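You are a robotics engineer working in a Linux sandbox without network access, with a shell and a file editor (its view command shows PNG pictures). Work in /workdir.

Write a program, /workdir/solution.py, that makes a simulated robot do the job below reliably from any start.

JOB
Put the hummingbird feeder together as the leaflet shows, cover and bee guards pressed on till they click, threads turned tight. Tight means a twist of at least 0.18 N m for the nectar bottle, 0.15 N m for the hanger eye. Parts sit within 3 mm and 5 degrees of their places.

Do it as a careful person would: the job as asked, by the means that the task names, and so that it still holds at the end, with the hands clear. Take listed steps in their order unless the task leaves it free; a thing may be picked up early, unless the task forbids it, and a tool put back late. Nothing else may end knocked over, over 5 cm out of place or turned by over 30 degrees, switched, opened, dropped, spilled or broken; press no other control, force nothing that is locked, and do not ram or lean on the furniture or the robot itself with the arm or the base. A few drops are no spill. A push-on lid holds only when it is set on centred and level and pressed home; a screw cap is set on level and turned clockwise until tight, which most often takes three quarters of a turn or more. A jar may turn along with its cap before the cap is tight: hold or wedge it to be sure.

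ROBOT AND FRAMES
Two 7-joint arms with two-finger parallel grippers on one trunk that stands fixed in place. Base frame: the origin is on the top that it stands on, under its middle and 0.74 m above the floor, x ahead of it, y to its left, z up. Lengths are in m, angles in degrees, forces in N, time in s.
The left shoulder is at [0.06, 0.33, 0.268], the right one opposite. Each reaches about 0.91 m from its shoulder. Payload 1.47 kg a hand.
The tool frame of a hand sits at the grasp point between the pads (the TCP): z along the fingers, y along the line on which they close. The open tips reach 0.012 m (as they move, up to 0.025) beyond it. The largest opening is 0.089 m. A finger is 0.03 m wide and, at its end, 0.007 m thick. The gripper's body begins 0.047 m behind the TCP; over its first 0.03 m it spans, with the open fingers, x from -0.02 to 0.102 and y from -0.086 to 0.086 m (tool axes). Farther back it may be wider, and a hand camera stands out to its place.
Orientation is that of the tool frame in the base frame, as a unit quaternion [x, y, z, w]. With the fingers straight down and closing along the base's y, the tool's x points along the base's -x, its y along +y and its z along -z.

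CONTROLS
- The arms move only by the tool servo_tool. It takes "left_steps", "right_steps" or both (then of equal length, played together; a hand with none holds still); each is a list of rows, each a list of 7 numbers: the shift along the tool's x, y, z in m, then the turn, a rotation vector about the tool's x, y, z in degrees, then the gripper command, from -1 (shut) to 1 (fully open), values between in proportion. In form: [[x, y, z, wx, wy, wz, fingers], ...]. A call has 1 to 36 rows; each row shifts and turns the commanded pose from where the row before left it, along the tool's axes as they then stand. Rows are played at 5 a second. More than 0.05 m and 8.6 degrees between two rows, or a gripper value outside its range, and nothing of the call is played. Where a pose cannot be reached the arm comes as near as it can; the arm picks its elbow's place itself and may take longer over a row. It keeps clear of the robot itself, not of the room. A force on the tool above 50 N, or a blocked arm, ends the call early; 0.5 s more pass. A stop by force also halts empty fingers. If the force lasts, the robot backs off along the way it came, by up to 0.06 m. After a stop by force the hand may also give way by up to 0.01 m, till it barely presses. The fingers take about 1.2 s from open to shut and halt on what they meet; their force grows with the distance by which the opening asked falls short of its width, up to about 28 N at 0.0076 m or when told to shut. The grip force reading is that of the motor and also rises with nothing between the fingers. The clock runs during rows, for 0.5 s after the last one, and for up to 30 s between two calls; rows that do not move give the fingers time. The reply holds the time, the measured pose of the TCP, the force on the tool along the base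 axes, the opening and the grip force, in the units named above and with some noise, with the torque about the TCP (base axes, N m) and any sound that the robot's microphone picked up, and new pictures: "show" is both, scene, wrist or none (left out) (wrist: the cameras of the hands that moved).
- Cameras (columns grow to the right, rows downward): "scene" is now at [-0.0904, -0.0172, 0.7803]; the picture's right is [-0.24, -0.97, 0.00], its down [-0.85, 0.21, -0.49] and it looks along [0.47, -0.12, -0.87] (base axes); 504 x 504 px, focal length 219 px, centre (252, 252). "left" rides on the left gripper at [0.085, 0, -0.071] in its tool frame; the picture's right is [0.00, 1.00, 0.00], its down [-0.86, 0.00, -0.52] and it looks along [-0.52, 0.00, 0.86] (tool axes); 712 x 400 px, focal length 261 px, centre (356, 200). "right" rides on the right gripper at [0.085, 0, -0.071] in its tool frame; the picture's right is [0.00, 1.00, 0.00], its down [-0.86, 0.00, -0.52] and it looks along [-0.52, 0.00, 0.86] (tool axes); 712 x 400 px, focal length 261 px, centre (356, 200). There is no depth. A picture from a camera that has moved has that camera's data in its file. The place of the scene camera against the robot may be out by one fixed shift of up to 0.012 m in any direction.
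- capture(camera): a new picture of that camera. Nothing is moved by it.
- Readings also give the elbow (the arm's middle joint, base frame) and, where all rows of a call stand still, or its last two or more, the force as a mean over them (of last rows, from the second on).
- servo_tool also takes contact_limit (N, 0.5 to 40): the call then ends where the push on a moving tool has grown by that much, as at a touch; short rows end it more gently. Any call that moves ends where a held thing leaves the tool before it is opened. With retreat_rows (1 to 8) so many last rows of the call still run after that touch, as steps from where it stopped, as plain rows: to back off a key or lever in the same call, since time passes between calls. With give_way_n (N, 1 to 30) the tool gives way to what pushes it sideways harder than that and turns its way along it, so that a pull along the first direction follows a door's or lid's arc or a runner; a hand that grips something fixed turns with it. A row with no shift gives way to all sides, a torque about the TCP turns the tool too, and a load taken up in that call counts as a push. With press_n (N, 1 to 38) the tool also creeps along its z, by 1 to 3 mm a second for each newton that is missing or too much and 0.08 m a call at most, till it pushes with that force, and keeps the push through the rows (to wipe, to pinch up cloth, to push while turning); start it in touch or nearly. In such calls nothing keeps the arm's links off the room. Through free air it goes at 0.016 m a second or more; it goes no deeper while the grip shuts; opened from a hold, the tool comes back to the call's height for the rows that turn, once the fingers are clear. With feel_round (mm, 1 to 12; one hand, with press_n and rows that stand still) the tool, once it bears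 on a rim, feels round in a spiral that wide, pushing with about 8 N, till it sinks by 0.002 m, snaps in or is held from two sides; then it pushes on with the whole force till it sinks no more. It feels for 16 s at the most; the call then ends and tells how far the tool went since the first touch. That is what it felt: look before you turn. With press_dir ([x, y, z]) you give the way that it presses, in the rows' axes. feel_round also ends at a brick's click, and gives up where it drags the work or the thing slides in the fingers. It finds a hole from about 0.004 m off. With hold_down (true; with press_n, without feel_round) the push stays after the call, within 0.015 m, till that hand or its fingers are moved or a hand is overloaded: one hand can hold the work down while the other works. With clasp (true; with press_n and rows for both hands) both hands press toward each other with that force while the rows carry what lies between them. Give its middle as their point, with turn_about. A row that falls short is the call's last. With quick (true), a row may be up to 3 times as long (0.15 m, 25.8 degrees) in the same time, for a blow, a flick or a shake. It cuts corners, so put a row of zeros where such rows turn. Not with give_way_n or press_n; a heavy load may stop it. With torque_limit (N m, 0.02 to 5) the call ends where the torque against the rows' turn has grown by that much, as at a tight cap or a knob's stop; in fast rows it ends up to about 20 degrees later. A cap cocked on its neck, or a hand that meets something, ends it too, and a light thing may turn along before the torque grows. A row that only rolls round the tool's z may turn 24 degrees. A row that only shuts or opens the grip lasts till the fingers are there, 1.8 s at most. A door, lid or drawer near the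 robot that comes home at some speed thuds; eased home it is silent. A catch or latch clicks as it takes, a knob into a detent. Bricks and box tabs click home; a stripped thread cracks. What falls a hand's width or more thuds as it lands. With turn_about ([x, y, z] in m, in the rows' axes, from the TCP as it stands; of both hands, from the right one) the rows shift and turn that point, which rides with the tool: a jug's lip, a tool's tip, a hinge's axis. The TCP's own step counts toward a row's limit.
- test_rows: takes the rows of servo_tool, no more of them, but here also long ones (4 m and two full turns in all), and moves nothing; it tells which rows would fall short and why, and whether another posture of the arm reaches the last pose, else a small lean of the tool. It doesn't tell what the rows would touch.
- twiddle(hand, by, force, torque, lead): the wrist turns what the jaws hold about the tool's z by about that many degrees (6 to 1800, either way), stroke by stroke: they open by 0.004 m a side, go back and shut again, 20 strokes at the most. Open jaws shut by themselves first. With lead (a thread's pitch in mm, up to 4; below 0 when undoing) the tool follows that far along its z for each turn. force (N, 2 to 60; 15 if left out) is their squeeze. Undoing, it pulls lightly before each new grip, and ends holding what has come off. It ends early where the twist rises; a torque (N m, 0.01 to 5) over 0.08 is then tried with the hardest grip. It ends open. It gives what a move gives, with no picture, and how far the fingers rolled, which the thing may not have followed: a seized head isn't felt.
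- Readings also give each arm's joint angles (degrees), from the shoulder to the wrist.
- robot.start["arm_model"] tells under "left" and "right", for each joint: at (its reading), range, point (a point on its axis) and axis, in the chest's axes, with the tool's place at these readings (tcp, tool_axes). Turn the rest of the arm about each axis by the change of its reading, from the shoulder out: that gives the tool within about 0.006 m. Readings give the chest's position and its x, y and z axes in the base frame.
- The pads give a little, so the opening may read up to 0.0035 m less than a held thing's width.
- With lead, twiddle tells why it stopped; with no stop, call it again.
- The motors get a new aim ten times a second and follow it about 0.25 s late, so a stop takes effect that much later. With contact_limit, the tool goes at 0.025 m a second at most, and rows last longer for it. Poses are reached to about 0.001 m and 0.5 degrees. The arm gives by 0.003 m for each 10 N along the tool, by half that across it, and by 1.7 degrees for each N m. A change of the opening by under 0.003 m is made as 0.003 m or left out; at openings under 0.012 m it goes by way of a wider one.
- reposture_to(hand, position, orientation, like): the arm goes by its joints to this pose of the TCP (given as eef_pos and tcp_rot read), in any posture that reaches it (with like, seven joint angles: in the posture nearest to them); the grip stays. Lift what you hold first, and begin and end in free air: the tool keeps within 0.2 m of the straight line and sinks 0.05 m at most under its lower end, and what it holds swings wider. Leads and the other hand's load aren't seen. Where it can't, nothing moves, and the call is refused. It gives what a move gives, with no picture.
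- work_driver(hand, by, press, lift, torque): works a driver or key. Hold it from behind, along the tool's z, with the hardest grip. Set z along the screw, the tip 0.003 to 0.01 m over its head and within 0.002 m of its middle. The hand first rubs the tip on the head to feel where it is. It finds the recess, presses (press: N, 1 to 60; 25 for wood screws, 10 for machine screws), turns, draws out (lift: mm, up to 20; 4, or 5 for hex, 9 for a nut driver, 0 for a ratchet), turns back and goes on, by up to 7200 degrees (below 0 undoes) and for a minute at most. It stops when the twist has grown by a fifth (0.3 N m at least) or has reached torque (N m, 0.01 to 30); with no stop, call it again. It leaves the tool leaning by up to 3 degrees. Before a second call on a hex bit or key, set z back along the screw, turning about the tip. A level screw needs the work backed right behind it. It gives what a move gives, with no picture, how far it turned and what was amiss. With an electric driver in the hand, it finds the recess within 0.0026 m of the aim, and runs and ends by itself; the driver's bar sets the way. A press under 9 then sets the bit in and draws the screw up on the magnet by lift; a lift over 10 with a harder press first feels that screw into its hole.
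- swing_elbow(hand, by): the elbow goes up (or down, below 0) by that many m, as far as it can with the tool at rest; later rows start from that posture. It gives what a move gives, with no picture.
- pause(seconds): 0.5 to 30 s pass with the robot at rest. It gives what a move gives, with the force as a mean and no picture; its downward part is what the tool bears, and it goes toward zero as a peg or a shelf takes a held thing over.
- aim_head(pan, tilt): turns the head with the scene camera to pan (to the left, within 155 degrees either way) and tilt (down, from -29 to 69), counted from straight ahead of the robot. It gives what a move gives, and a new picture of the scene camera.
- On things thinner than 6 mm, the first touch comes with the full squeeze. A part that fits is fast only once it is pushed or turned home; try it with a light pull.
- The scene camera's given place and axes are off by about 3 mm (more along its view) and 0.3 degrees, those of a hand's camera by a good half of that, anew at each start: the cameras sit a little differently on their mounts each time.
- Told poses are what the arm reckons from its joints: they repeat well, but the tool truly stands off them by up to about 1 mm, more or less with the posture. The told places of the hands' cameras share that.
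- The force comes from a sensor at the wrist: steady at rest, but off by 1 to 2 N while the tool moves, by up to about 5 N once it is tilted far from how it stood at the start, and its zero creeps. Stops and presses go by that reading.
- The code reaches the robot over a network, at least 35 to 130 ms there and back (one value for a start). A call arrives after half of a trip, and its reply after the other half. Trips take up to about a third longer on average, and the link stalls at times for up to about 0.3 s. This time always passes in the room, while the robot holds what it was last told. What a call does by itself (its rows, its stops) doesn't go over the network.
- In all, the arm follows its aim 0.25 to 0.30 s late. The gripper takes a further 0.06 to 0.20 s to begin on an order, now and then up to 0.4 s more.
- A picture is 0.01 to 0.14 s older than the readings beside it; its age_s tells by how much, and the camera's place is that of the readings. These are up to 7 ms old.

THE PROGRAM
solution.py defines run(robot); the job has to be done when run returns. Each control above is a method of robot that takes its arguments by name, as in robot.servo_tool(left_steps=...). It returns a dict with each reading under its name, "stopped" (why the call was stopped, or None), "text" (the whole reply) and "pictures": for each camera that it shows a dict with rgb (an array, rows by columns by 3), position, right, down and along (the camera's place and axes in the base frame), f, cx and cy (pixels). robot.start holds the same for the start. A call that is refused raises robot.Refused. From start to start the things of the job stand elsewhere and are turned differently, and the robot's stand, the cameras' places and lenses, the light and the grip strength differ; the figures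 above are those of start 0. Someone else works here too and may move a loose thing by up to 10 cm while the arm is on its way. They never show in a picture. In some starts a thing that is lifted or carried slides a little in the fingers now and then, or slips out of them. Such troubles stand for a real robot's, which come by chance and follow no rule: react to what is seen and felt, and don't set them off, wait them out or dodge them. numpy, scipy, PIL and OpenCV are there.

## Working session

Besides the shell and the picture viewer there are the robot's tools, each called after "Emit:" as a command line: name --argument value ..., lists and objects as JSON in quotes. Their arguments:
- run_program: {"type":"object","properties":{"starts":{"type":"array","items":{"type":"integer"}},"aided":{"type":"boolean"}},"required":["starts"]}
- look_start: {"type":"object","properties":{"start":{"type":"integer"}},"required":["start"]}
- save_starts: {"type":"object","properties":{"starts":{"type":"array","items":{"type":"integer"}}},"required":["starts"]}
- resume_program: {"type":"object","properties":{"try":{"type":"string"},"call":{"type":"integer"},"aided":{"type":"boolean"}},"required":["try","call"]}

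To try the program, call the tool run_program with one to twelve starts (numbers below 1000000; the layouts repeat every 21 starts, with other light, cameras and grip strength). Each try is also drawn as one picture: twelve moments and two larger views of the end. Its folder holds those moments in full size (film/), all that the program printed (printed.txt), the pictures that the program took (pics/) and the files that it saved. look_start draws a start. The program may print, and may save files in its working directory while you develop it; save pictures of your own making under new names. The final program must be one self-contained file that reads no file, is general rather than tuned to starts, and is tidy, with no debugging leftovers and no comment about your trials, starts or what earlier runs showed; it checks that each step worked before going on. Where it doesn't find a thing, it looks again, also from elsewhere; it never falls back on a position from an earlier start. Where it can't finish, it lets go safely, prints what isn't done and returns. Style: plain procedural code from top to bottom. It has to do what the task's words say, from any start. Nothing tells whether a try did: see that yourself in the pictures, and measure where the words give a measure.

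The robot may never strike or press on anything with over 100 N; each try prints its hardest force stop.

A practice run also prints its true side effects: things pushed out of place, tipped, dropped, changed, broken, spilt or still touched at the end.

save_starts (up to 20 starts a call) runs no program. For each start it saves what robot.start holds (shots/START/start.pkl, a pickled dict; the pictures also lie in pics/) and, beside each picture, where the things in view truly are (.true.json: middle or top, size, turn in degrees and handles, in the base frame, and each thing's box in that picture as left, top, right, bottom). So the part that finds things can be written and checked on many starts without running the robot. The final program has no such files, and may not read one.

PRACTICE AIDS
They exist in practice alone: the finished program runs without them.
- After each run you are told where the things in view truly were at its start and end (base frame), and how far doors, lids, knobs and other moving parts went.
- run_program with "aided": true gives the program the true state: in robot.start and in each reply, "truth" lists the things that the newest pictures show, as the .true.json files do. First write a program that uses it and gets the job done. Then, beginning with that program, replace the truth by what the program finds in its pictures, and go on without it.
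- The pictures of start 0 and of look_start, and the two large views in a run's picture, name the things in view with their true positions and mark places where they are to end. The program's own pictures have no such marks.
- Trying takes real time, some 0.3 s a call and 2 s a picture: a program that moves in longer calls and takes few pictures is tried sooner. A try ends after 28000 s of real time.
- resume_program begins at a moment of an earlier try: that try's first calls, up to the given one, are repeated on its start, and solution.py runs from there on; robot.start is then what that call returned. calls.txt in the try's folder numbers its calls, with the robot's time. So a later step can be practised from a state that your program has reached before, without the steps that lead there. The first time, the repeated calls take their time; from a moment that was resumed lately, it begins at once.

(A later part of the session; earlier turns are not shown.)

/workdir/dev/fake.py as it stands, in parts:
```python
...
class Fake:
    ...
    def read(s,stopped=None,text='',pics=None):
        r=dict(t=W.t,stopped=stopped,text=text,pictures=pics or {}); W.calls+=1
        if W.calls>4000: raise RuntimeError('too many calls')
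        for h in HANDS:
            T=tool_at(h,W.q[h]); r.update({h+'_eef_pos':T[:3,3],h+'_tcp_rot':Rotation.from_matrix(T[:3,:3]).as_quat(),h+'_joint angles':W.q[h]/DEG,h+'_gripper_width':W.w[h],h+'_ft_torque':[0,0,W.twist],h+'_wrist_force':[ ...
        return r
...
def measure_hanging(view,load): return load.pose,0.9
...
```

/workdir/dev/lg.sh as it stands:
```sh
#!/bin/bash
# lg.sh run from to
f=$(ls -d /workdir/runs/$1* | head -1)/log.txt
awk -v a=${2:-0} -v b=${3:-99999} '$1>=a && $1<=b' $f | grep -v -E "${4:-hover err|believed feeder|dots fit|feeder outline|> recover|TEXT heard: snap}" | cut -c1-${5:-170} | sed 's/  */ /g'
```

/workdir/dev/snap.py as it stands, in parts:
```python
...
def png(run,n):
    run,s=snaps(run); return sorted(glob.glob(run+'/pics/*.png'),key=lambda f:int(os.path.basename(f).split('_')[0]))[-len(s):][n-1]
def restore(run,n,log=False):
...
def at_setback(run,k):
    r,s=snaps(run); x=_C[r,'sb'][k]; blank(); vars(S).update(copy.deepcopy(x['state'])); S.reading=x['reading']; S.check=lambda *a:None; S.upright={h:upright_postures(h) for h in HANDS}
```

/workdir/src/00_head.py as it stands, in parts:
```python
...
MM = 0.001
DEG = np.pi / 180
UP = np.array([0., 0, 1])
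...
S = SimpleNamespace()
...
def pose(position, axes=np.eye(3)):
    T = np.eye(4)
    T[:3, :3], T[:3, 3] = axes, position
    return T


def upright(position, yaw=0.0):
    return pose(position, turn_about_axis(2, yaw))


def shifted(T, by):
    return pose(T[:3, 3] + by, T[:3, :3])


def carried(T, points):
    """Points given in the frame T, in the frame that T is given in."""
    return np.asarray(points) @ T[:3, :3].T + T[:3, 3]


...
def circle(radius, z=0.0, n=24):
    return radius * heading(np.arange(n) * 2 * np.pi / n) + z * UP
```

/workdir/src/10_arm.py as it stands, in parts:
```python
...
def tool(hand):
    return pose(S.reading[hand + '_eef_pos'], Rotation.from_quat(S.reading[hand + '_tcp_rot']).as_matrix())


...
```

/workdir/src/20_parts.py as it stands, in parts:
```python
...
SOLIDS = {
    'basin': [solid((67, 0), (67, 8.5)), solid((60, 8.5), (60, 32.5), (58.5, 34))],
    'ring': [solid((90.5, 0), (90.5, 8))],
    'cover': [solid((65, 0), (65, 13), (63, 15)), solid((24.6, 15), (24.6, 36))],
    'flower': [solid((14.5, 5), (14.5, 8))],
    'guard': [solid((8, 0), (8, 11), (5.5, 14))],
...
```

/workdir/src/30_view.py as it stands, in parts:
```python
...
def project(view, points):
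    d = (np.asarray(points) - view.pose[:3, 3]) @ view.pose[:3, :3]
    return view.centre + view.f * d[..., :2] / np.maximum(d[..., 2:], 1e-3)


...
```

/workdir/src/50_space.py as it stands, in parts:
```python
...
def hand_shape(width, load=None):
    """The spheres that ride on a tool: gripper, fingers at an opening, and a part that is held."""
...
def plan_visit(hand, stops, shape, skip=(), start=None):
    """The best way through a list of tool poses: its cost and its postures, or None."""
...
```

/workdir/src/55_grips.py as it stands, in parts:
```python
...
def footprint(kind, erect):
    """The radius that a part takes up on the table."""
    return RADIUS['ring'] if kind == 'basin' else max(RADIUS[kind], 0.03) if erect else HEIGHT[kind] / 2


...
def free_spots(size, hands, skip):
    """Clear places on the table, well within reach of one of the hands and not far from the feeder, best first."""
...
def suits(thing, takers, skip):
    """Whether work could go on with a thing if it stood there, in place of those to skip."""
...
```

```bash
cd /workdir; cat src/50_space.py; cat dev/snap.py
```

```text
# ---------------------------------------------------------------- free space and paths

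SILL_HEIGHT = 0.37
TRAVEL_FLOOR = 0.06
JOINT_WEIGHT = np.array([1.3, 1.3, 1, 1, 0.5, 0.5, 0.4])
LONGEST_HOP = np.radians([70, 35, 35, 35, 35, 35, 110])


def hand_shape(width, load=None):
    """The spheres that ride on a tool: gripper, fingers at an opening, and a part that is held."""
    spheres = [HAND_SPHERES, finger_spheres(width)]
    if load is not None:
        points = carried(load.pose, np.vstack(SOLIDS[load.kind])[::4])
        spheres.append(np.column_stack([points, np.full(len(points), 1e-4)]))
    return np.vstack(spheres)


def load_of(hand):
    return S.held if S.held is not None and S.held.hand == hand else None


def shape_now(hand):
    return hand_shape(opening(hand), load_of(hand))


def posts(skip=()):
    """The things on the table as upright cylinders (x, y, radius, top)."""
    found = [np.array([9., 9, 0, 0])]
    for thing in S.things:
        kind, T = thing.kind, thing.pose
        if any(thing is other for other in skip):
            continue
        if not stance(T):
            found += [np.r_[carried(T, z * UP)[:2], RADIUS[kind], 2 * LYING_HEIGHT[kind]]
                      for z in np.linspace(0.1, 0.9, 5) * HEIGHT[kind]]
            continue
        for piece, place in [(kind, np.eye(4))] + (S.mounted if kind == 'basin' else []):
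            x, y, z = (T @ place)[:3, 3]
            found.append(np.array([x, y, RADIUS[piece], z + HEIGHT[piece]]))
    return np.array(found)


def sphere_gaps(centres, radii, spheres):
    """The least gap between each set of spheres (n, m) and some other spheres."""
    a, b = centres.astype(np.float32), spheres[:, :3].astype(np.float32)
    squared = (a ** 2).sum(axis=-1)[..., None] - 2 * a @ b.T + (b ** 2).sum(axis=-1)
    return ((np.sqrt(np.maximum(squared, 0)) - spheres[:, 3].astype(np.float32)).min(axis=-1) - radii).min(axis=-1)


def wall_gaps(points):
    """How far points are from the walls that may stand by the table's ends, and from the window behind the leaflet."""
    inside = S.table[:, 2] - points[..., :2] @ S.table[:, :2].T
    back = 1 + 2 * np.argmin(S.table[1::2, 2] - S.table[1::2, :2] @ S.leaflet[:2, 3])
    off_sill = np.maximum(np.abs(points[..., 2] - SILL_HEIGHT) - 0.03, 0)
    sill = np.hypot(np.maximum(inside[..., back] - 0.005, 0), off_sill)
    return np.minimum(sill, (inside + np.roll([0.02, 0.05, 0.35, 0.05], back)).min(axis=-1))


def gaps_of(hand, q, shape, skip=(), travelling=False, others=None):
    """How much room each posture (row) leaves to each sort of obstacle (column), beyond the safety margins."""
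    centres, radii, link = arm_spheres(hand, q, shape)
    moving, outer, on_tool = link > 0, link > 3, link == 7
    margin, off_body = (0.015, 0.025) if travelling else (0, 0.005)
    faces = leaflet_faces(S.leaflet)
    leaflet = (centres[:, moving] @ faces[:, :3].T + faces[:, 3]).max(axis=-1) - radii[moving] - 0.015
    above = centres[..., 2] - radii
    floor = above - TRAVEL_FLOOR if travelling else np.where(radii > 0.01, above - 0.004, 20 * (above + 0.0015))
    x, y, radius, top = posts(skip).T
    beside = np.hypot(centres[:, outer, :1] - x, centres[:, outer, 1:2] - y) - radius
    things = np.hypot(np.maximum(beside, 0), np.maximum(centres[:, outer, 2:] - top, 0)).min(axis=-1) - radii[outer]
    own_base = flat_distance(FIXED_SPHERES[:, :2], SHOULDER[hand][:2]) < 0.1
    upper_arm = np.linalg.norm(centres[:, on_tool, None] - centres[:, None, link < 3], axis=-1) - radii[link < 3]
    gaps = [(wall_gaps(centres[:, moving]) - radii[moving]).min(axis=1), leaflet.min(axis=1), floor.min(axis=1),
            things.min(axis=1) - margin, (upper_arm.min(axis=-1) - radii[on_tool]).min(axis=1) - 0.005 - off_body,
            sphere_gaps(centres[:, moving], radii[moving], FIXED_SPHERES[~own_base]) - off_body,
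            sphere_gaps(centres[:, outer], radii[outer], FIXED_SPHERES[own_base]) - off_body]
    return np.column_stack(gaps + ([] if others is None else [sphere_gaps(centres, radii, others) - 0.03]))


def clearance(hand, q, shape, skip=(), travelling=False):
    """The least room that each posture leaves; below zero it must not be taken."""
    return gaps_of(hand, q, shape, skip, travelling).min(axis=1)


def strain(q):
    """How awkward postures are: near a joint's stop, stretched out, or twisted out of the upright plane."""
    room = np.minimum(q - JOINT_MIN, JOINT_MAX - q).min(axis=-1)
    return (np.where((room < 6 * DEG) | (q[..., 3] < 34 * DEG), np.inf, 0) + 3 * np.maximum(0.35 - room, 0)
            + 2 * np.maximum(1.0 - q[..., 3], 0) + 3 * np.maximum(0.35 - np.abs(q[..., 5]), 0)
            + (0.3 * np.sin(q[..., [2, 4]]) ** 2 + 0.2 * np.abs(q[..., [2, 4]])).sum(axis=-1))


def poses_between(A, B, step, turn):
    """Evenly spaced poses after A up to B."""
    rotation = Rotation.from_matrix(A[:3, :3].T @ B[:3, :3]).as_rotvec()
    n = int(max(np.linalg.norm(B[:3, 3] - A[:3, 3]) / step, np.linalg.norm(rotation) / turn) - 1e-6) + 1
    return [pose(A[:3, 3] + (B[:3, 3] - A[:3, 3]) * k / n, A[:3, :3] @ Rotation.from_rotvec(rotation * k / n).as_matrix())
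            for k in range(1, n + 1)]


def track(hand, q, stops):
    """The postures (n, steps, 7) that postures q at the first stop pass through as the tool visits the others."""
    passed = [q]
    for A, B in zip(stops, stops[1:]):
        for T in poses_between(A, B, 0.06, 31 * DEG):
            passed.append(steered(hand, passed[-1], T))
    return np.stack(passed, axis=1)


def plan_visit(hand, stops, shape, skip=(), start=None):
    """The best way through a list of tool poses: its cost and its postures, or None."""
    if np.linalg.norm(np.array(stops)[:, :3, 3] - SHOULDER[hand], axis=1).max() > 0.93:
        return None
    if start is None:
        family = postures_for(hand, stops[0])
        family = family[np.argsort(strain(family))][:(strain(family) < 4).sum()]
        elbows = np.round(link_frames(hand, family)[0][:, 3] / 0.06) if len(family) else np.zeros((0, 3))
        arrivals = family[np.sort(np.unique(elbows, axis=0, return_index=True)[1])[:6]]
    else:
        arrivals = start[None]
    if not len(arrivals):
        return None
    ways = track(hand, arrivals, stops)
    costs = strain(ways[:, start is not None:]).max(axis=1)
    for k in np.argsort(costs)[:np.isfinite(costs).sum()]:
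        room = gaps_of(hand, ways[k], shape, skip)
        if start is not None:
            room = room[1:] - np.minimum(room[0], 0)
        if room.min() >= 0:
            tightness = np.interp(min(room.min(), room[:, 4:].min() - 0.012), [-0.012, 0, 0.008, 0.027], [2.2, 1.6, 0.6, 0])
            return SimpleNamespace(hand=hand, stops=stops, postures=ways[k], cost=costs[k] + tightness)
    return None


def upright_postures(hand):
    """Postures all round the shoulder with the arm in an upright plane and the fingers down."""
    found = []
    for reach in (0.2, 0.28, 0.37, 0.48, 0.6):
        for z in (0.12, 0.18, 0.26, 0.36, 0.47):
            family = postures_for(hand, pose(SHOULDER[hand] * [1, 1, 0] + [reach, 0, z], tool_axes(0)))
            family = family[(np.abs(family[:, [0, 2, 4, 6]]).max(axis=1) < 0.02) & np.isfinite(strain(family))]
            found += [q + np.eye(7)[0] * swing * DEG for q in family[:1] for swing in range(-168, 169, 14)]
    return np.array(found)


def with_rolls(postures, rolls):
    return np.vstack([np.column_stack([postures[:, :6], np.full(len(postures), roll)]) for roll in rolls])


def joint_line(a, b, step=0.04):
    return np.linspace(a, b, 2 + int(np.abs((b - a) * JOINT_WEIGHT).max() / step))


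def along_path(path, step):
    return np.vstack([path[0]] + [joint_line(a, b, step)[1:] for a, b in zip(path, path[1:])])


def way_tester(hand, ends, headroom=None):
    """A function that tells how far the even motion between two postures is free, and whether all of it is.

    The wrist has to stay off the first joint's axis. With a headroom, the tool has to stay over the table and may
    rise only by so much above the higher end. Near the two ends of a journey the way may be as tight as it is there."""
    shape, others = shape_now(hand), standing_spheres(OTHER[hand], joints(OTHER[hand]))

    def gaps(q):
        wrist, place = link_frames(hand, q)[0][:, [5, 7]].transpose(1, 0, 2)
        room = [gaps_of(hand, q, shape, travelling=True, others=others), flat_distance(wrist, SHOULDER[hand]) - 0.11]
        return np.column_stack(room + ([inside_table(place) - 0.02, top + headroom - place[:, 2]] if headroom else []))

    def free_part(a, b):
        line = joint_line(a, b)
        for k in range(0, len(line), 20):
            q = line[k:k + 20]
            nearness = np.clip(2 - np.abs((q[:, None] - ends) * JOINT_WEIGHT).max(axis=-1) / 0.4, 0, 1)
            blocked = (gaps(q) < (nearness[..., None] * tightness).min(axis=1) - 0.002).any(axis=1)
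            if blocked.any():
                return line[:k + blocked.argmax()], False
        return line, True

    top = link_frames(hand, ends)[0][:, 7, 2].max()
    tightness = np.minimum(gaps(ends), 0)
    return free_part


def random_posture(hand, near):
    if S.random.random() < 0.5:
        q = near + S.random.normal(0, S.random.choice([0.15, 0.5, 1]), 7) / JOINT_WEIGHT
    else:
        q = np.r_[S.random.choice(S.upright[hand])[:6] + S.random.normal(0, 0.15, 6), near[6]]
    return np.clip(q, np.maximum(JOINT_MIN + 7 * DEG, [-9, -55 * DEG, -9, 35 * DEG, -9, -9, -9]), JOINT_MAX - 7 * DEG)


def grow_path(hand, ends, free_part, rounds):
    """Grows trees of free motions from both ends until they meet; gives the path through them, or None."""
    trees = [[[q]] for q in ends]

    def grow(tree, aim):
        branch = tree[np.linalg.norm((np.array([path[-1] for path in tree]) - aim) * JOINT_WEIGHT, axis=1).argmin()]
        line, whole = free_part(branch[-1], aim)
        tree += [branch + [q] for q in line[:0 if whole else 2:-7][::-1]]
        return whole

    for _ in range(rounds):
        small, large = sorted(trees, key=len)
        size = len(small)
        grow(small, random_posture(hand, small[S.random.integers(size)][-1]))
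        if len(small) > size and grow(large, small[-1][-1]):
            return np.array(trees[0][-1] + trees[1][-1][-2::-1])
    return None


def straightened(path, free_part):
    """A path with its corners cut and with no joint moving more than it has to."""
    for _ in range(4):
        dense, k = along_path(path[::-1], 0.35), 0
        path = [dense[0]]
        while k < len(dense) - 1:
            k = next(j for j in range(len(dense) - 1, k, -1) if j == k + 1 or free_part(dense[k], dense[j])[1])
            path.append(dense[k])
        path = np.array(path)
        gone = np.r_[0, np.linalg.norm(np.diff(path, axis=0), axis=1).cumsum()]
        for joint in range(7):
            even = path.copy()
            even[:, joint] = np.interp(gone, gone[[0, -1]], path[[0, -1], joint])
            if all(free_part(a, b)[1] for a, b in zip(even, even[1:])):
                path = even
    return path


def find_path(hand, goal):
    """Postures from the present one to a goal between which the joints may move evenly, or None.

    With a part in the hand the path keeps low and over the table where it can."""
    ends = np.array([joints(hand), goal])
    for headroom in (0.1, 0.25, None) if load_of(hand) else (None, None):
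        free_part = way_tester(hand, ends, headroom)
        if free_part(*ends)[1]:
            return ends
        path = grow_path(hand, ends, free_part, 400 * (1 + min(len(S.dead_ends), 3)))
        if path is not None:
            return straightened(path, free_part)
    return None


def hops(hand, a, b):
    """An even joint motion cut into pieces along which the tool neither sags, swings wide nor tips its load far."""
    places, axes = (frames[:, 7] for frames in link_frames(hand, np.linspace(a, b, 13)))
    run = places[-1] - places[0]
    along = np.clip((places - places[0]) @ run / (run @ run + 1e-9), 0, 1)
    swing = np.linalg.norm(places - places[0] - along[:, None] * run, axis=1).max()
    sag = places[[0, -1], 2].min() - places[:, 2].min()
    tips = load_of(hand) is not None and (axes[:, 2] @ axes[0, 2]).min() < np.cos(35 * DEG)
    if swing < 0.12 and sag < 0.02 and not tips and (np.abs(b - a) < LONGEST_HOP).all():
        return [b]
    return hops(hand, a, (a + b) / 2) + hops(hand, (a + b) / 2, b)


exec(open('/workdir/dev/load.py').read())
import copy, os
_C={}
def snaps(run):
    run=sorted(glob.glob('/workdir/runs/%s*'%run))[0] if not os.path.isdir(run) else run
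    if run not in _C: a=pickle.load(open(run+'/snap.pkl','rb')); _C[run]=[x for x in a if x['n']>0]; _C[run,'sb']=[x for x in a if x['n']<0]
    return run,_C[run]
def png(run,n):
    run,s=snaps(run); return sorted(glob.glob(run+'/pics/*.png'),key=lambda f:int(os.path.basename(f).split('_')[0]))[-len(s):][n-1]
def restore(run,n,log=False):
    r,s=snaps(run); x=s[n-1]; up=getattr(S,'upright',None); blank()
    vars(S).update(copy.deepcopy(x['state'])); S.reading=x['reading']
    S.cells=level_grid(np.zeros(3),1.2,0.025).reshape(-1,3); S.cells=S.cells[inside_table(S.cells)>0.01]
    if len(S.seen)!=len(S.cells): S.seen=np.zeros(len(S.cells),bool)
    S.log=(lambda *a: print(*a)) if log else (lambda *a:None); S.check=lambda *a:None
    S.upright=up or {h:upright_postures(h) for h in HANDS}
    pic=dict(x['pic']); pic['rgb']=cv2.imread(png(run,n))[...,::-1].copy()
    v=read_view(x['cam'],pic); v.raw=pic['rgb']; v.truth=x['truth']
    return v
def at_setback(run,k):
    r,s=snaps(run); x=_C[r,'sb'][k]; blank(); vars(S).update(copy.deepcopy(x['state'])); S.reading=x['reading']; S.check=lambda *a:None; S.upright={h:upright_postures(h) for h in HANDS}
```

```bash
cd /workdir; cat > tmp/calls.py <<'EOF'
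import pickle,sys,glob,numpy as np
r=glob.glob('/workdir/runs/%s*'%sys.argv[1])[0]; C=pickle.load(open(r+'/calls.pkl','rb')); a,b=float(sys.argv[2]),float(sys.argv[3])
np.set_printoptions(precision=1,suppress=True,linewidth=200)
for n,k,o in C:
    if a<=o['t']<=b:
        h=k.get('hand') or ('left' if 'left_steps' in k else 'right')
        rows=np.array(k.get(h+'_steps',[[0]*7]))
        print('%.1f'%o['t'],n[:5],h[0],len(rows),rows[:,:3].sum(0)*1000,{x:y for x,y in k.items() if x in('press_n','contact_limit','torque_limit')},'->',np.array(o[h+'_eef_pos'])*1000,'F',np.array(o[h+'_wrist_force']),'w%.1f'%(o[h+'_gripper_width']*1000),(o['stopped'] or '')[:50])
EOF
python tmp/calls.py 034_start138 70 125; ls runs/034_start138/pics | tail -3
```

```text
70.6 servo r 1 [0. 0. 0.] {} -> [303.1 211.  163.8] F [ 0.  -0.2 -0.3] w6.7 
72.3 servo r 1 [0. 0. 0.] {} -> [303.  211.  163.8] F [-0.1 -0.1 -0.2] w6.7 
74.5 servo r 8 [  40.9 -168.    27.2] {} -> [145.8 139.9 133.9] F [ 0.   0.2 -0.5] w6.7 
79.3 servo r 21 [ 2.7 -2.6 78.8] {'contact_limit': 4} -> [146.4 139.4  55.8] F [ 0.  -0.1 -0.5] w6.7 
82.9 servo r 15 [ 0.3 -0.3  8.5] {'contact_limit': 2.5} -> [146.9 139.8  46.9] F [ 0.  -0.1 -0.3] w6.7 
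86.4 servo r 23 [ 0.8 -0.8 22.8] {'contact_limit': 3} -> [147.4 140.3  34.5] F [-0.1 -0.3  0.4] w6.7 stopped in row 15 (right hand): the force on the t
87.8 servo r 4 [0. 0. 0.] {'press_n': 4} -> [147.4 140.9  34.2] F [-0.3  0.2  3.2] w6.7 
89.4 servo r 5 [0. 0. 0.] {'press_n': 12} -> [147.7 141.8  32.4] F [-1.5 -3.  11. ] w7.2 
90.8 servo r 4 [0. 0. 0.] {'press_n': 1} -> [148.1 140.6  33.3] F [-0.3 -0.3  1.7] w7.2 
93.5 servo r 10 [ -1.7   1.9 -49.9] {} -> [147.8 140.   81.9] F [ 0.  -0.1 -0.5] w6.7 
118.7 servo r 31 [ 1.8 -2.9 60.8] {'contact_limit': 3} -> [147.7 140.5  34. ] F [-0.1 -0.4  0.8] w6.7 stopped in row 27 (right hand): the force on the t
119.9 servo r 1 [0. 0. 0.] {} -> [147.7 140.4  33.9] F [ 0.  -0.2  0.1] w15.9 
121.5 servo r 5 [  -4.2    4.5 -119.8] {} -> [147.1 140.1 154.2] F [-0.1 -0.1  0.1] w15.9 
051_right.png
059_right.json
059_right.png
```

View /workdir/runs/034_start138/film.png

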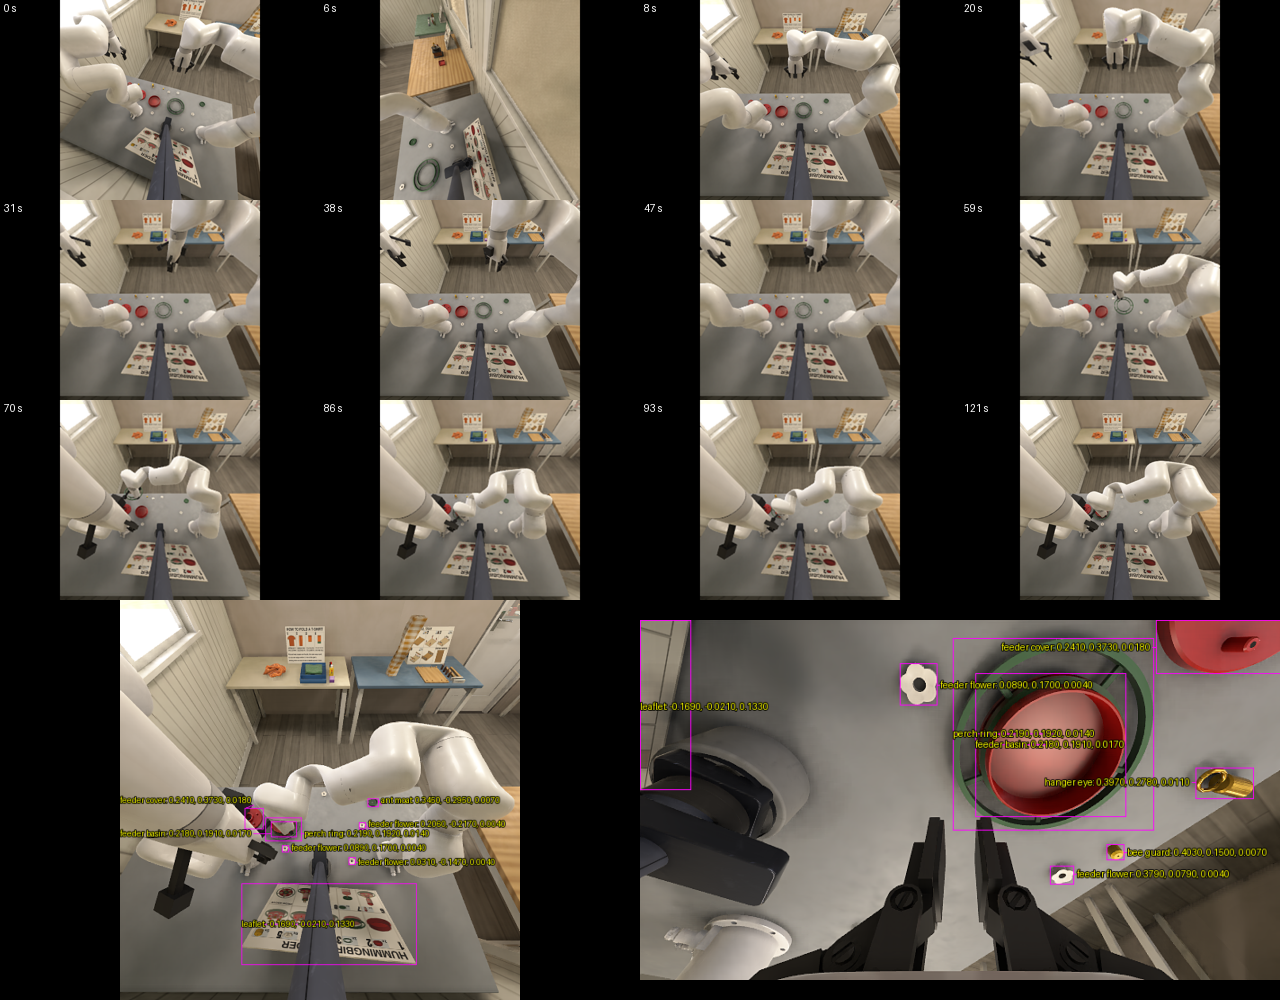

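```bash
cd /workdir; cat > tmp/t1.py <<'EOF'
exec(open('/workdir/dev/snap.py').read())
np.set_printoptions(precision=4,suppress=True)
ims=[]
for n in (15,16):
    v=restore('034_start138',n); ld=S.held
    print('before',ld.pose[:3,3]/MM,Rotation.from_matrix(ld.pose[:3,:3]).as_matrix()[2])
    P,sh=measure_hanging(v,ld); print('after',P[:3,3]/MM,P[2,:3],sh)
    t=[t for t in v.truth if t['name']=='perch ring'][0]; print('true centre',(np.array(t['centre'])-v.tool[:3,3])@v.tool[:3,:3]/MM,t.get('tilt'),'believed',carried(P,0.006*UP)/MM)
    im=np.ascontiguousarray(v.raw[...,::-1])
    for s in SOLIDS['ring']:
        for p in project(v,carried(v.tool@P,s)): cv2.circle(im,tuple(np.round(p).astype(int).tolist()),1,(0,0,255),-1)
    ims.append(im)
cv2.imwrite('tmp/a.png',np.vstack(ims))
EOF
python tmp/t1.py
```

```text
before [ 0.0953 87.     26.9195] [-0.0036  0.0027 -1.    ]
after [ 0.0723 86.642  24.9755] [ 0.0009  0.0032 -1.    ] 0.8070175438596491
true centre [-0.0835 87.1006 21.2857] 0 believed [ 0.0646 86.6238 18.9756]
before [ 0.0723 86.642  24.9755] [ 0.0009  0.0032 -1.    ]
after [-0.135  87.1375 21.3545] [-0.0475 -0.0028 -0.9989] 0.6846846846846847
true centre [ 0.1159 86.1349 22.1858] 1 believed [-0.338  87.3383 15.3613]
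```

View /workdir/tmp/a.png

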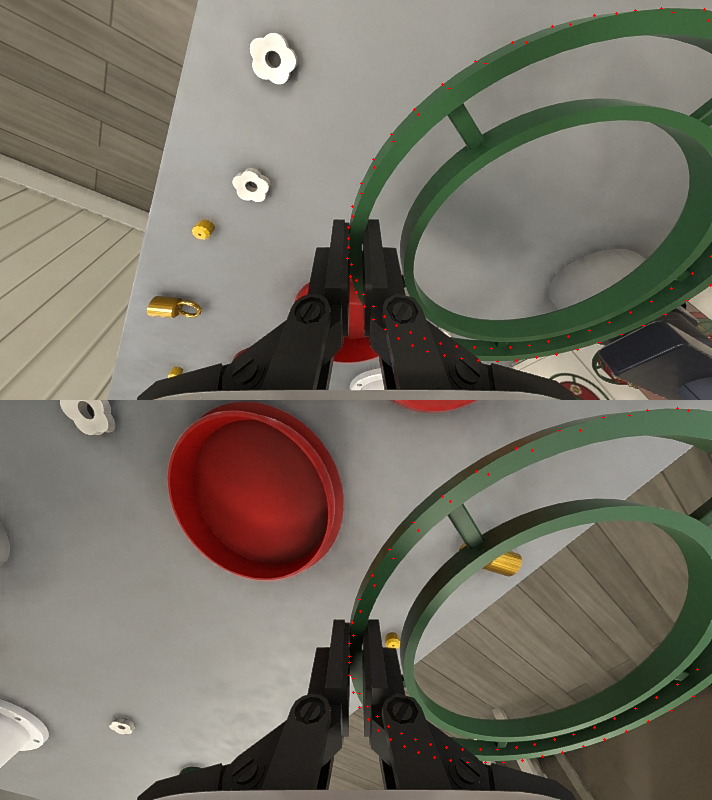

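```bash
cd /workdir; dev/lg.sh 034_start143 560 999 "hover err|believed feeder|dots fit|feeder outline|> recover|snap" 200 | head -30; cat > tmp/t1.py <<'EOF'
exec(open('/workdir/dev/snap.py').read())
np.set_printoptions(precision=3,suppress=True)
for run,k in (('034_start138',1),('034_start143',0),('034_start143',3)):
    at_setback(run,k); ld=S.held; kind=ld.kind; erect=ld.pose[2,2]<-0.2
    print(run,kind,ld.hand,erect,ld.pose[2,:3],'seen',S.seen.mean(),[(t.kind[:2],*np.round(t.pose[:2,3]*100).astype(int).tolist()) for t in S.things])
    takers=[ld.hand]
    for spot in free_spots(footprint(kind,erect),takers,[]):
        plans=[]
        for yaw in np.arange(0,360,24)*DEG:
            place=upright(spot,yaw); end=place@np.linalg.inv(ld.pose)
            plan=plan_visit(ld.hand,[shifted(end,0.085*UP),end,shifted(end,0.12*UP)],hand_shape(ld.opened,ld),[])
            if plan: plan.place=place; plans.append(plan)
        print(spot,len(plans),[suits(SimpleNamespace(kind=kind,pose=p.place),takers,[]) for p in plans[:3]])
EOF
python tmp/t1.py
```

```text
 560.6 c383 p59 > follow right 1 [5.8,7.1,0.3,127.6,-0.1,45.3,-42.]
 563.4 c386 p60 SETBACK no place to set the bottle down
 563.4 c386 p60 > set_down (right) False
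 563.4 c386 p60 > follow right 1 [61.1,-10.8,2.7,148.2,0.8,42.7,15.]
 568.5 c389 p61 > follow right 1 [79.8,11.6,-2.6,121.6,0.8,46.8,52.5]
 571.5 c392 p62 > follow right 1 [66.,-10.3,-3.6,147.6,-1.,42.7,-57.]
 576.7 c396 p63 SETBACK no place to set the bottle down
 576.7 c396 p63 > set_down (right) False
 576.7 c396 p63 > follow right 1 [-5.3,17.,-0.4,114.,0.1,48.9,-126.]
 582.0 c399 p64 > follow right 3 [134.2,15.5,0.8,116.2,-0.3,48.3,-153.]
 597.9 c406 p65 > follow left 1 [119.3,-43.8,2.8,111.5,2.,112.2,85.5]
 597.9 c406 p65 > follow right 4 [-1.,39.4,1.1,79.,-0.8,61.6,-96.]
 616.5 c414 p66 SETBACK no place to set the bottle down
 616.5 c414 p66 > set_down (right) False
 616.5 c414 p66 > follow right 1 [-1.6,19.9,0.3,109.8,-0.1,50.3,70.5]
 623.9 c418 p67 > follow right 1 [-3.8,7.2,2.3,127.4,-0.4,45.3,70.5]
 626.5 c421 p68 > follow right 1 [26.4,24.6,-1.7,102.7,1.,52.7,96.]
 629.2 c424 p69 SETBACK no place to set the bottle down
 629.2 c424 p69 > set_down (right) False
 629.2 c424 p69 > follow right 1 [3.5,30.5,-0.2,93.5,0.1,55.9,147.]
 633.0 c427 p70 > follow right 1 [16.1,25.1,0.5,102.1,-0.3,52.8,136.5]
 635.4 c430 p71 > follow right 1 [25.,24.,-1.9,103.7,0.9,52.3,-73.5]
 642.5 c434 p72 SETBACK no place to set the bottle down
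 642.5 c434 p72 > set_down (right) False
 642.5 c434 p72 > follow right 5 [131.4,19.6,-6.7,110.4,2.9,50.1,-141.]
 661.9 c440 p72 REFUSED [137.1,-6.1,5.2,128.3,-14.,65.5,-125.6] [131.4,19.6,-6.7,110.4,2.9,50.1,-141.]
 663.0 c442 p72 REFUSED [131.4,6.7,2.1,119.5,-5.8,57.7,-133.1] [131.4,19.6,-6.7,110.4,2.9,50.1,-141.]
 663.0 c443 p72 REFUSED [131.4,6.7,2.1,119.5,-5.8,57.7,-133.1] [131.4,13.2,-2.3,115.,-1.4,53.9,-137.]
 664.7 c445 p72 REFUSED [137.9,13.2,-9.1,115.1,0.2,53.8,-138.2] [131.4,19.6,-6.7,110.4,2.9,50.1,-141.]
 667.2 c448 p73 > follow left 1 [84.,-43.6,0.,111.6,0.,112.1,85.4]
034_start138 ring right True [-0.048 -0.003 -0.999] seen 0.846927966101695 [('mo', 35, -30), ('gu', 37, 45), ('gu', 12, 62), ('gu', 15, 56), ('co', 24, 37), ('bo', 21, 50), ('gu', 8, 42), ('fl', 20, -22), ('fl', 3, -15), ('fl', 9, 17), ('gu', 40, 15), ('ey', 42, 29), ('fl', 40, -2), ('fl', 38, 8), ('ba', 22, 19)]
[ 0.25 -0.    0.  ] 0 []
[ 0.25  -0.075  0.   ] 0 []
[ 0.3   -0.125  0.   ] 0 []
[-0.25 -0.45  0.  ] 0 []
[ 0.3  -0.45  0.  ] 0 []
[-0.225  0.375  0.   ] 0 []
[ 0.225 -0.45   0.   ] 0 []
[-0.225  0.45   0.   ] 0 []
[-0.175  0.525  0.   ] 0 []
[-0.1    0.575  0.   ] 0 []
[-0.025  0.575  0.   ] 0 []
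[-0.175  0.6    0.   ] 0 []
[-0.05  0.65  0.  ] 0 []
[-0.125  0.65   0.   ] 0 []
034_start143 bottle right False [ 0.006 -1.    -0.001] seen 0.7579113924050633 [('mo', 65, -48), ('bo', -8, 23), ('ey', 33, 2), ('ba', 38, -12), ('ey', 15, 10), ('ey', 65, -24)]
[ 0.5   -0.275  0.   ] 2 [True, True]
[ 0.55 -0.2   0.  ] 2 [True, True]
[ 0.225 -0.     0.   ] 1 [True]
[-0.3    0.025  0.   ] 0 []
[ 0.55 -0.35  0.  ] 2 [True, True]
[ 0.575 -0.125  0.   ] 2 [True, True]
[-0.275 -0.05   0.   ] 1 [True]
[0.3   0.175 0.   ] 0 []
[-0.25  0.1   0.  ] 1 [False]
[-0.2   0.15  0.  ] 3 [False, False, False]
[0.225 0.225 0.   ] 1 [True]
[-0.225 -0.1    0.   ] 4 [True, True, True]
[ 0.675 -0.375  0.   ] 1 [True]
[ 0.2   -0.075  0.   ] 1 [True]
034_start143 bottle right False [ 0.006 -1.    -0.001] seen 0.7584388185654009 [('bo', -8, 23), ('ey', 33, 2), ('ba', 38, -12), ('mo', 65, -48), ('ey', 59, -21), ('ey', 25, 18), ('ey', 18, 8), ('ey', -27, -6), ('ey', 69, -24)]
[ 0.6  -0.35  0.  ] 0 []
[ 0.525 -0.35   0.   ] 0 []
[ 0.575 -0.1    0.   ] 1 [True]
[-0.25  0.1   0.  ] 0 []
[-0.2   0.15  0.  ] 1 [False]
[ 0.2   -0.075  0.   ] 2 [True, True]
[-0.325  0.075  0.   ] 0 []
[-0.2  -0.15  0.  ] 0 []
[-0.375  0.025  0.   ] 1 [True]
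[ 0.625 -0.65   0.   ] 1 [True]
[ 0.725 -0.4    0.   ] 0 []
[ 0.675 -0.6    0.   ] 1 [True]
[ 0.8   -0.425  0.   ] 0 []
[ 0.175 -0.15   0.   ] 1 [False]
```

```bash
cd /workdir; dev/lg.sh 034_start143 500 560 "hover err|believed feeder|dots fit|feeder outline|> recover|snap" 200 | tail -14; cat src/40_find.py; python - <<'EOF'
exec(open('/workdir/dev/snap.py').read())
cv2.imwrite('tmp/a.png',np.vstack([np.hstack([cv2.imread(png('034_start143',n)) for n in r]) for r in ((58,59),(60,61))]))
EOF
```

```text
 523.9 c358 p53 > mount bottle ========= 
 523.9 c358 p53 > shift bottle inf
 523.9 c358 p53 > pick_up bottle [0.1,0.19] right lean 0 cost 1.69 [88.7,9.1,3.9,118.2,-0.8,52.8,-114.]
 528.7 c359 p53 > follow right 1 [88.7,9.1,3.9,118.2,-0.8,52.8,-114.]
 533.0 c362 p54 examine bottle (([97.4,188.8] 0.897 0.984) ([97.4,188.8] 0.897 0.984))
 539.6 c365 p54 gripped bottle w 51.6 tcp [43.6,162.8,34.5] F 27.2
 541.9 c367 p54 > set_down (left right) False
 541.9 c367 p54 > follow right 1 [4.1,13.2,1.8,119.4,-0.6,47.3,-138.]
 547.7 c371 p55 > follow right 1 [69.9,15.8,0.7,115.8,-0.3,48.4,-145.5]
 551.0 c374 p56 > follow right 1 [-1.3,24.2,1.2,103.4,-0.7,52.4,-72.]
 554.8 c377 p57 SETBACK no place to set the bottle down
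 554.8 c377 p57 > set_down (right) False
 554.8 c377 p57 > follow right 1 [5.6,3.9,0.5,131.7,-0.1,44.4,-90.]
 557.6 c380 p58 > follow right 1 [0.7,23.8,2.,104.,-1.1,52.2,-45.]
# ---------------------------------------------------------------- noticing the parts on the table

EXACT = 9999
OVERHANG = {'green': 0.02, 'yellow': 0.015, 'white': 0.03}


def loose_count(kind):
    """How many parts of this kind should be lying about."""
    used = sum(k == kind for k, _ in S.mounted) + (S.held is not None and S.held.kind == kind)
    return (5 if kind in ('flower', 'guard') else 1) - used


def solids_of(kind, colour=None):
    """A part's solids; the basin's include what has been put on it, or the pieces of one colour."""
    more = S.mounted if kind == 'basin' else []
    return SOLIDS[kind] + [carried(T, s) for k, T in more if colour in (None, COLOUR[k]) for s in SOLIDS[k]]


def coloured_area(view, kind, T, shape=None, corner=(0, 0)):
    area = silhouette(view, solids_of(kind, COLOUR[kind]), T, shape, corner)
    return area & ~silhouette(view, RING_HOLE, T, shape, corner) if kind == 'ring' else area


def grown(mask, pixels):
    return cv2.dilate(mask.astype(np.uint8), np.ones((2 * int(pixels) + 1,) * 2)) > 0


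def cut_out(mask, corner, shape):
    """A window of a mask that may reach over its border."""
    shift = np.array([[1., 0, -corner[0]], [0, 1, -corner[1]]])
    return cv2.warpAffine(mask.astype(np.uint8), shift, shape[::-1], flags=cv2.INTER_NEAREST) > 0


def mean_pixel(mask):
    return np.argwhere(mask).mean(axis=0)[::-1]


def slide_onto(view, kind, T, blob, seen, corner, rounds):
    """Slides a part over the table onto a blob; gives their overlap, the share of the part in sight, and its pose."""
    height, aim = middle_of(kind, T)[2], mean_pixel(blob) + corner
    for left in range(rounds, -1, -1):
        area = coloured_area(view, kind, T, blob.shape, corner)
        shown = area & seen
        if not blob.sum() / 4 < shown.sum() < 8 * blob.sum():
            return 0, 0, T
        if left:
            T = shifted(T, on_level(view, aim, height) - on_level(view, mean_pixel(shown) + corner, height))
    return (shown & blob).sum() / (shown | blob).sum(), shown.sum() / area.sum(), T


def has_socket(view, T):
    """Whether a red disc is dark or grey in the middle, as the cover is and the basin is not."""
    middle = sample(view.rgb[..., 0], project(view, carried(T, level_grid(0.028 * UP, 0.011, 0.002))))
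    round_it = sample(view.rgb[..., 0], project(view, carried(T, circle(0.045, 0.015)[None])))
    return np.percentile(middle, 20) < 0.7 * np.median(round_it)


def has_hole(view, T):
    """Whether a white patch stands out from the table and is dark in the middle, as a flower is."""
    def blue(points):
        return sample(view.rgb[..., 2], project(view, carried(T, points)))

    pixel = np.linalg.norm(T[:3, 3] - view.pose[:3, 3]) / view.f
    petals, round_it = (np.median(blue(circle(r, z)[None])) for r, z in ((0.01, 0.008), (0.018 + 1.5 * pixel, 0.004)))
    return blue(level_grid(0.008 * UP, 0.003, 0.001)).min() < 0.75 * petals and petals > 1.12 * round_it


def centred_on_ring(view, T):
    """The feeder's pose near T at which its ring lies best on the green in a picture, and the share of it that does."""
    offsets, green = level_grid(np.zeros(3), 0.075, 0.003).reshape(-1, 1, 3), colour_mask(view, 'green')
    on, off = (sample(green, project(view, T[:3, 3] + offsets + circle(r, 0.013, 48)), 0) for r in (0.0875, 0.1))
    shares = (on * (1 - off)).mean(axis=1)
    return shifted(T, offsets[shares.argmax(), 0]), shares.max()


def explain(view, kinds, blob, seen, corner):
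    """The part that looks most like a blob, or None."""
    fits, pixel = [], mean_pixel(blob) + corner
    for kind in kinds:
        T = upright(on_level(view, pixel, HEIGHT[kind] / 2) * [1, 1, 0])
        fit = slide_onto(view, kind, T, blob, seen, corner, 4)
        if kind in ('basin', 'cover') and 'cover' in kinds and has_socket(view, fit[2]) != (kind == 'cover'):
            continue
        if kind == 'basin' and S.mounted:
            T, share = centred_on_ring(view, fit[2])
            fit = fit[0], fit[1] * (share > 0.35), T
        if kind != 'flower' or has_hole(view, fit[2]):
            fits.append((fit, kind))
        if kind in ('bottle', 'eye'):
            middle, direction = on_level(view, pixel, LYING_HEIGHT[kind]), 0
            for turns in (np.arange(0, 360, 30), np.array([-10, 0, 10, 170, 180, 190]), np.arange(-6, 7, 3)):
                tries = [slide_onto(view, kind, lying(kind, middle, direction + turn * DEG), blob, seen, corner, 2)
                         for turn in turns]
                fit = max(tries, key=lambda tried: tried[0])
                middle, direction = middle_of(kind, fit[2]), yaw_of(fit[2][:3, 2])
            fits.append((fit, kind))
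    if fits:
        (overlap, share, T), kind = max(fits, key=lambda fit: fit[0][0])
        distance = np.linalg.norm(T[:3, 3] - view.pose[:3, 3])
        steep = view.pose[2, 3] > (0.42 if kind == 'flower' else 0.25) * distance
        alike = overlap > 0.3 and share > 0.35 if kind == 'ring' else overlap > 0.45 and share > 0.5
        if alike and steep and inside_table(middle_of(kind, T)) > -0.015:
            sharpness = view.f / distance
            return SimpleNamespace(kind=kind, pose=T, trust=overlap ** 2 * share ** 3 * sharpness, misses=0)


def flower_on_edge(view, pixel, area):
    """A white speck near where a flower has fallen is taken for that flower on its edge."""
    spot = on_level(view, pixel, 0.02)
    distance = np.linalg.norm(spot - view.pose[:3, 3])
    sized = 60 < area * (distance / view.f / MM) ** 2 < 600
    if sized and flat_distance(spot, S.falls['flower']) < 0.15 and in_plain_sight(view, spot):
        return SimpleNamespace(kind='flower', pose=lying('flower', spot, 0), trust=1 / distance, misses=0)


def parts_in(view, kinds, mask, seen):
    """The parts of these kinds that the blobs of a mask can be taken for."""
    kinds = [kind for kind in kinds if loose_count(kind) > 0]
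    size = 2 * int(0.7 + (0.016 if 'ring' in kinds else 0.003) * view.f / (view.pose[2, 3] + 0.1)) + 1
    joined = cv2.morphologyEx(mask.astype(np.uint8), cv2.MORPH_CLOSE, np.ones((size, size)))
    count, labels, boxes, middles = cv2.connectedComponentsWithStats(joined)
    found = []
    for label in range(1, count * bool(kinds)):
        x, y, width, height, area = boxes[label]
        distance = np.linalg.norm(on_level(view, middles[label], 0) - view.pose[:3, 3])
        if area < max(3, (0.5 * min(RADIUS[kind] for kind in kinds) * view.f / distance) ** 2):
            continue
        margin = max(width, height) + 3
        corner, shape = np.array([x, y]) - margin, (height + 2 * margin, width + 2 * margin)
        blob, in_sight = cut_out(labels == label, corner, shape), cut_out(seen, corner, shape)
        if 'ring' not in kinds:
            blob = ndimage.binary_fill_holes(blob)
        if (blob & in_sight).any():
            found.append(explain(view, kinds, blob & in_sight, in_sight, corner))
            if not found[-1] and 'flower' in kinds and 'flower' in S.falls:
                found.append(flower_on_edge(view, middles[label], area))
    return [thing for thing in found if thing]


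def in_plain_sight(view, points):
    """Which points of the table a camera looks down on steeply enough, and from near enough."""
    to = points - view.pose[:3, 3]
    distance = np.linalg.norm(to, axis=-1)
    inside = (np.abs(project(view, points) / view.centre - 1) < 0.93).all(axis=-1)
    return inside & (-to[..., 2] > 0.55 * distance) & (distance < view.f / 215)


def notice(view):
    """Brings the list of things up to date with a picture, and notes in it what it shows."""
    seen, view.sightings = ~view.hidden, []
    if S.held is not None:
        seen &= ~grown(silhouette(view, SOLIDS[S.held.kind], tool(S.held.hand) @ S.held.pose), view.f / 40)
    view.clear = seen.copy()
    view.cells = in_plain_sight(view, S.cells) & (sample(seen, project(view, S.cells)[None], 0)[0] > 0.9)
    S.seen |= view.cells
    for kinds in (('basin', 'cover', 'bottle'), ('ring',), ('moat',), ('guard', 'eye'), ('flower',)):
        colour = COLOUR[kinds[0]]
        mask = colour_mask(view, colour) & seen
        mask &= grown(view.tabletop, 0.2 * view.f) if colour == 'red' else view.inside > -OVERHANG[colour]
        for thing in [thing for thing in S.things if thing.kind in kinds]:
            area = coloured_area(view, thing.kind, thing.pose)
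            whole = np.abs(project(view, thing.pose[:3, 3]) / view.centre - 1).max() < 0.9 and seen[area].all()
            if whole and area.sum() > 25 and not (mask & area).sum() > 0.04 * area.sum():
                forget(thing)
        for new in parts_in(view, kinds, mask, seen):
            view.sightings.append(new)
            enter(new)
        for thing in S.things:
            if thing.kind in kinds and thing.kind != 'ring':
                seen &= ~grown(silhouette(view, solids_of(thing.kind), thing.pose), 1 + view.f / 150)


def forget(thing):
    S.things = [other for other in S.things if other is not thing]


def enter(new):
    """Adds a sighting to the list, unless the thing has been seen better and has not moved since."""
    def apart(old):
        return flat_distance(middle_of(old.kind, old.pose), middle_of(new.kind, new.pose))

    def overlaps(old):
        small, large = sorted([RADIUS[old.kind], RADIUS[new.kind]])
        return COLOUR[old.kind] == COLOUR[new.kind] and apart(old) < max(0.025, large + small / 2)

    same = [old for old in S.things if overlaps(old)]
    if all(new.trust > old.trust or (new.kind == old.kind and apart(old) > 0.01 + 3 / new.trust) for old in same):
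        new.misses = max([old.misses for old in same], default=0)
        S.things = [old for old in S.things if not overlaps(old)] + [new]
```

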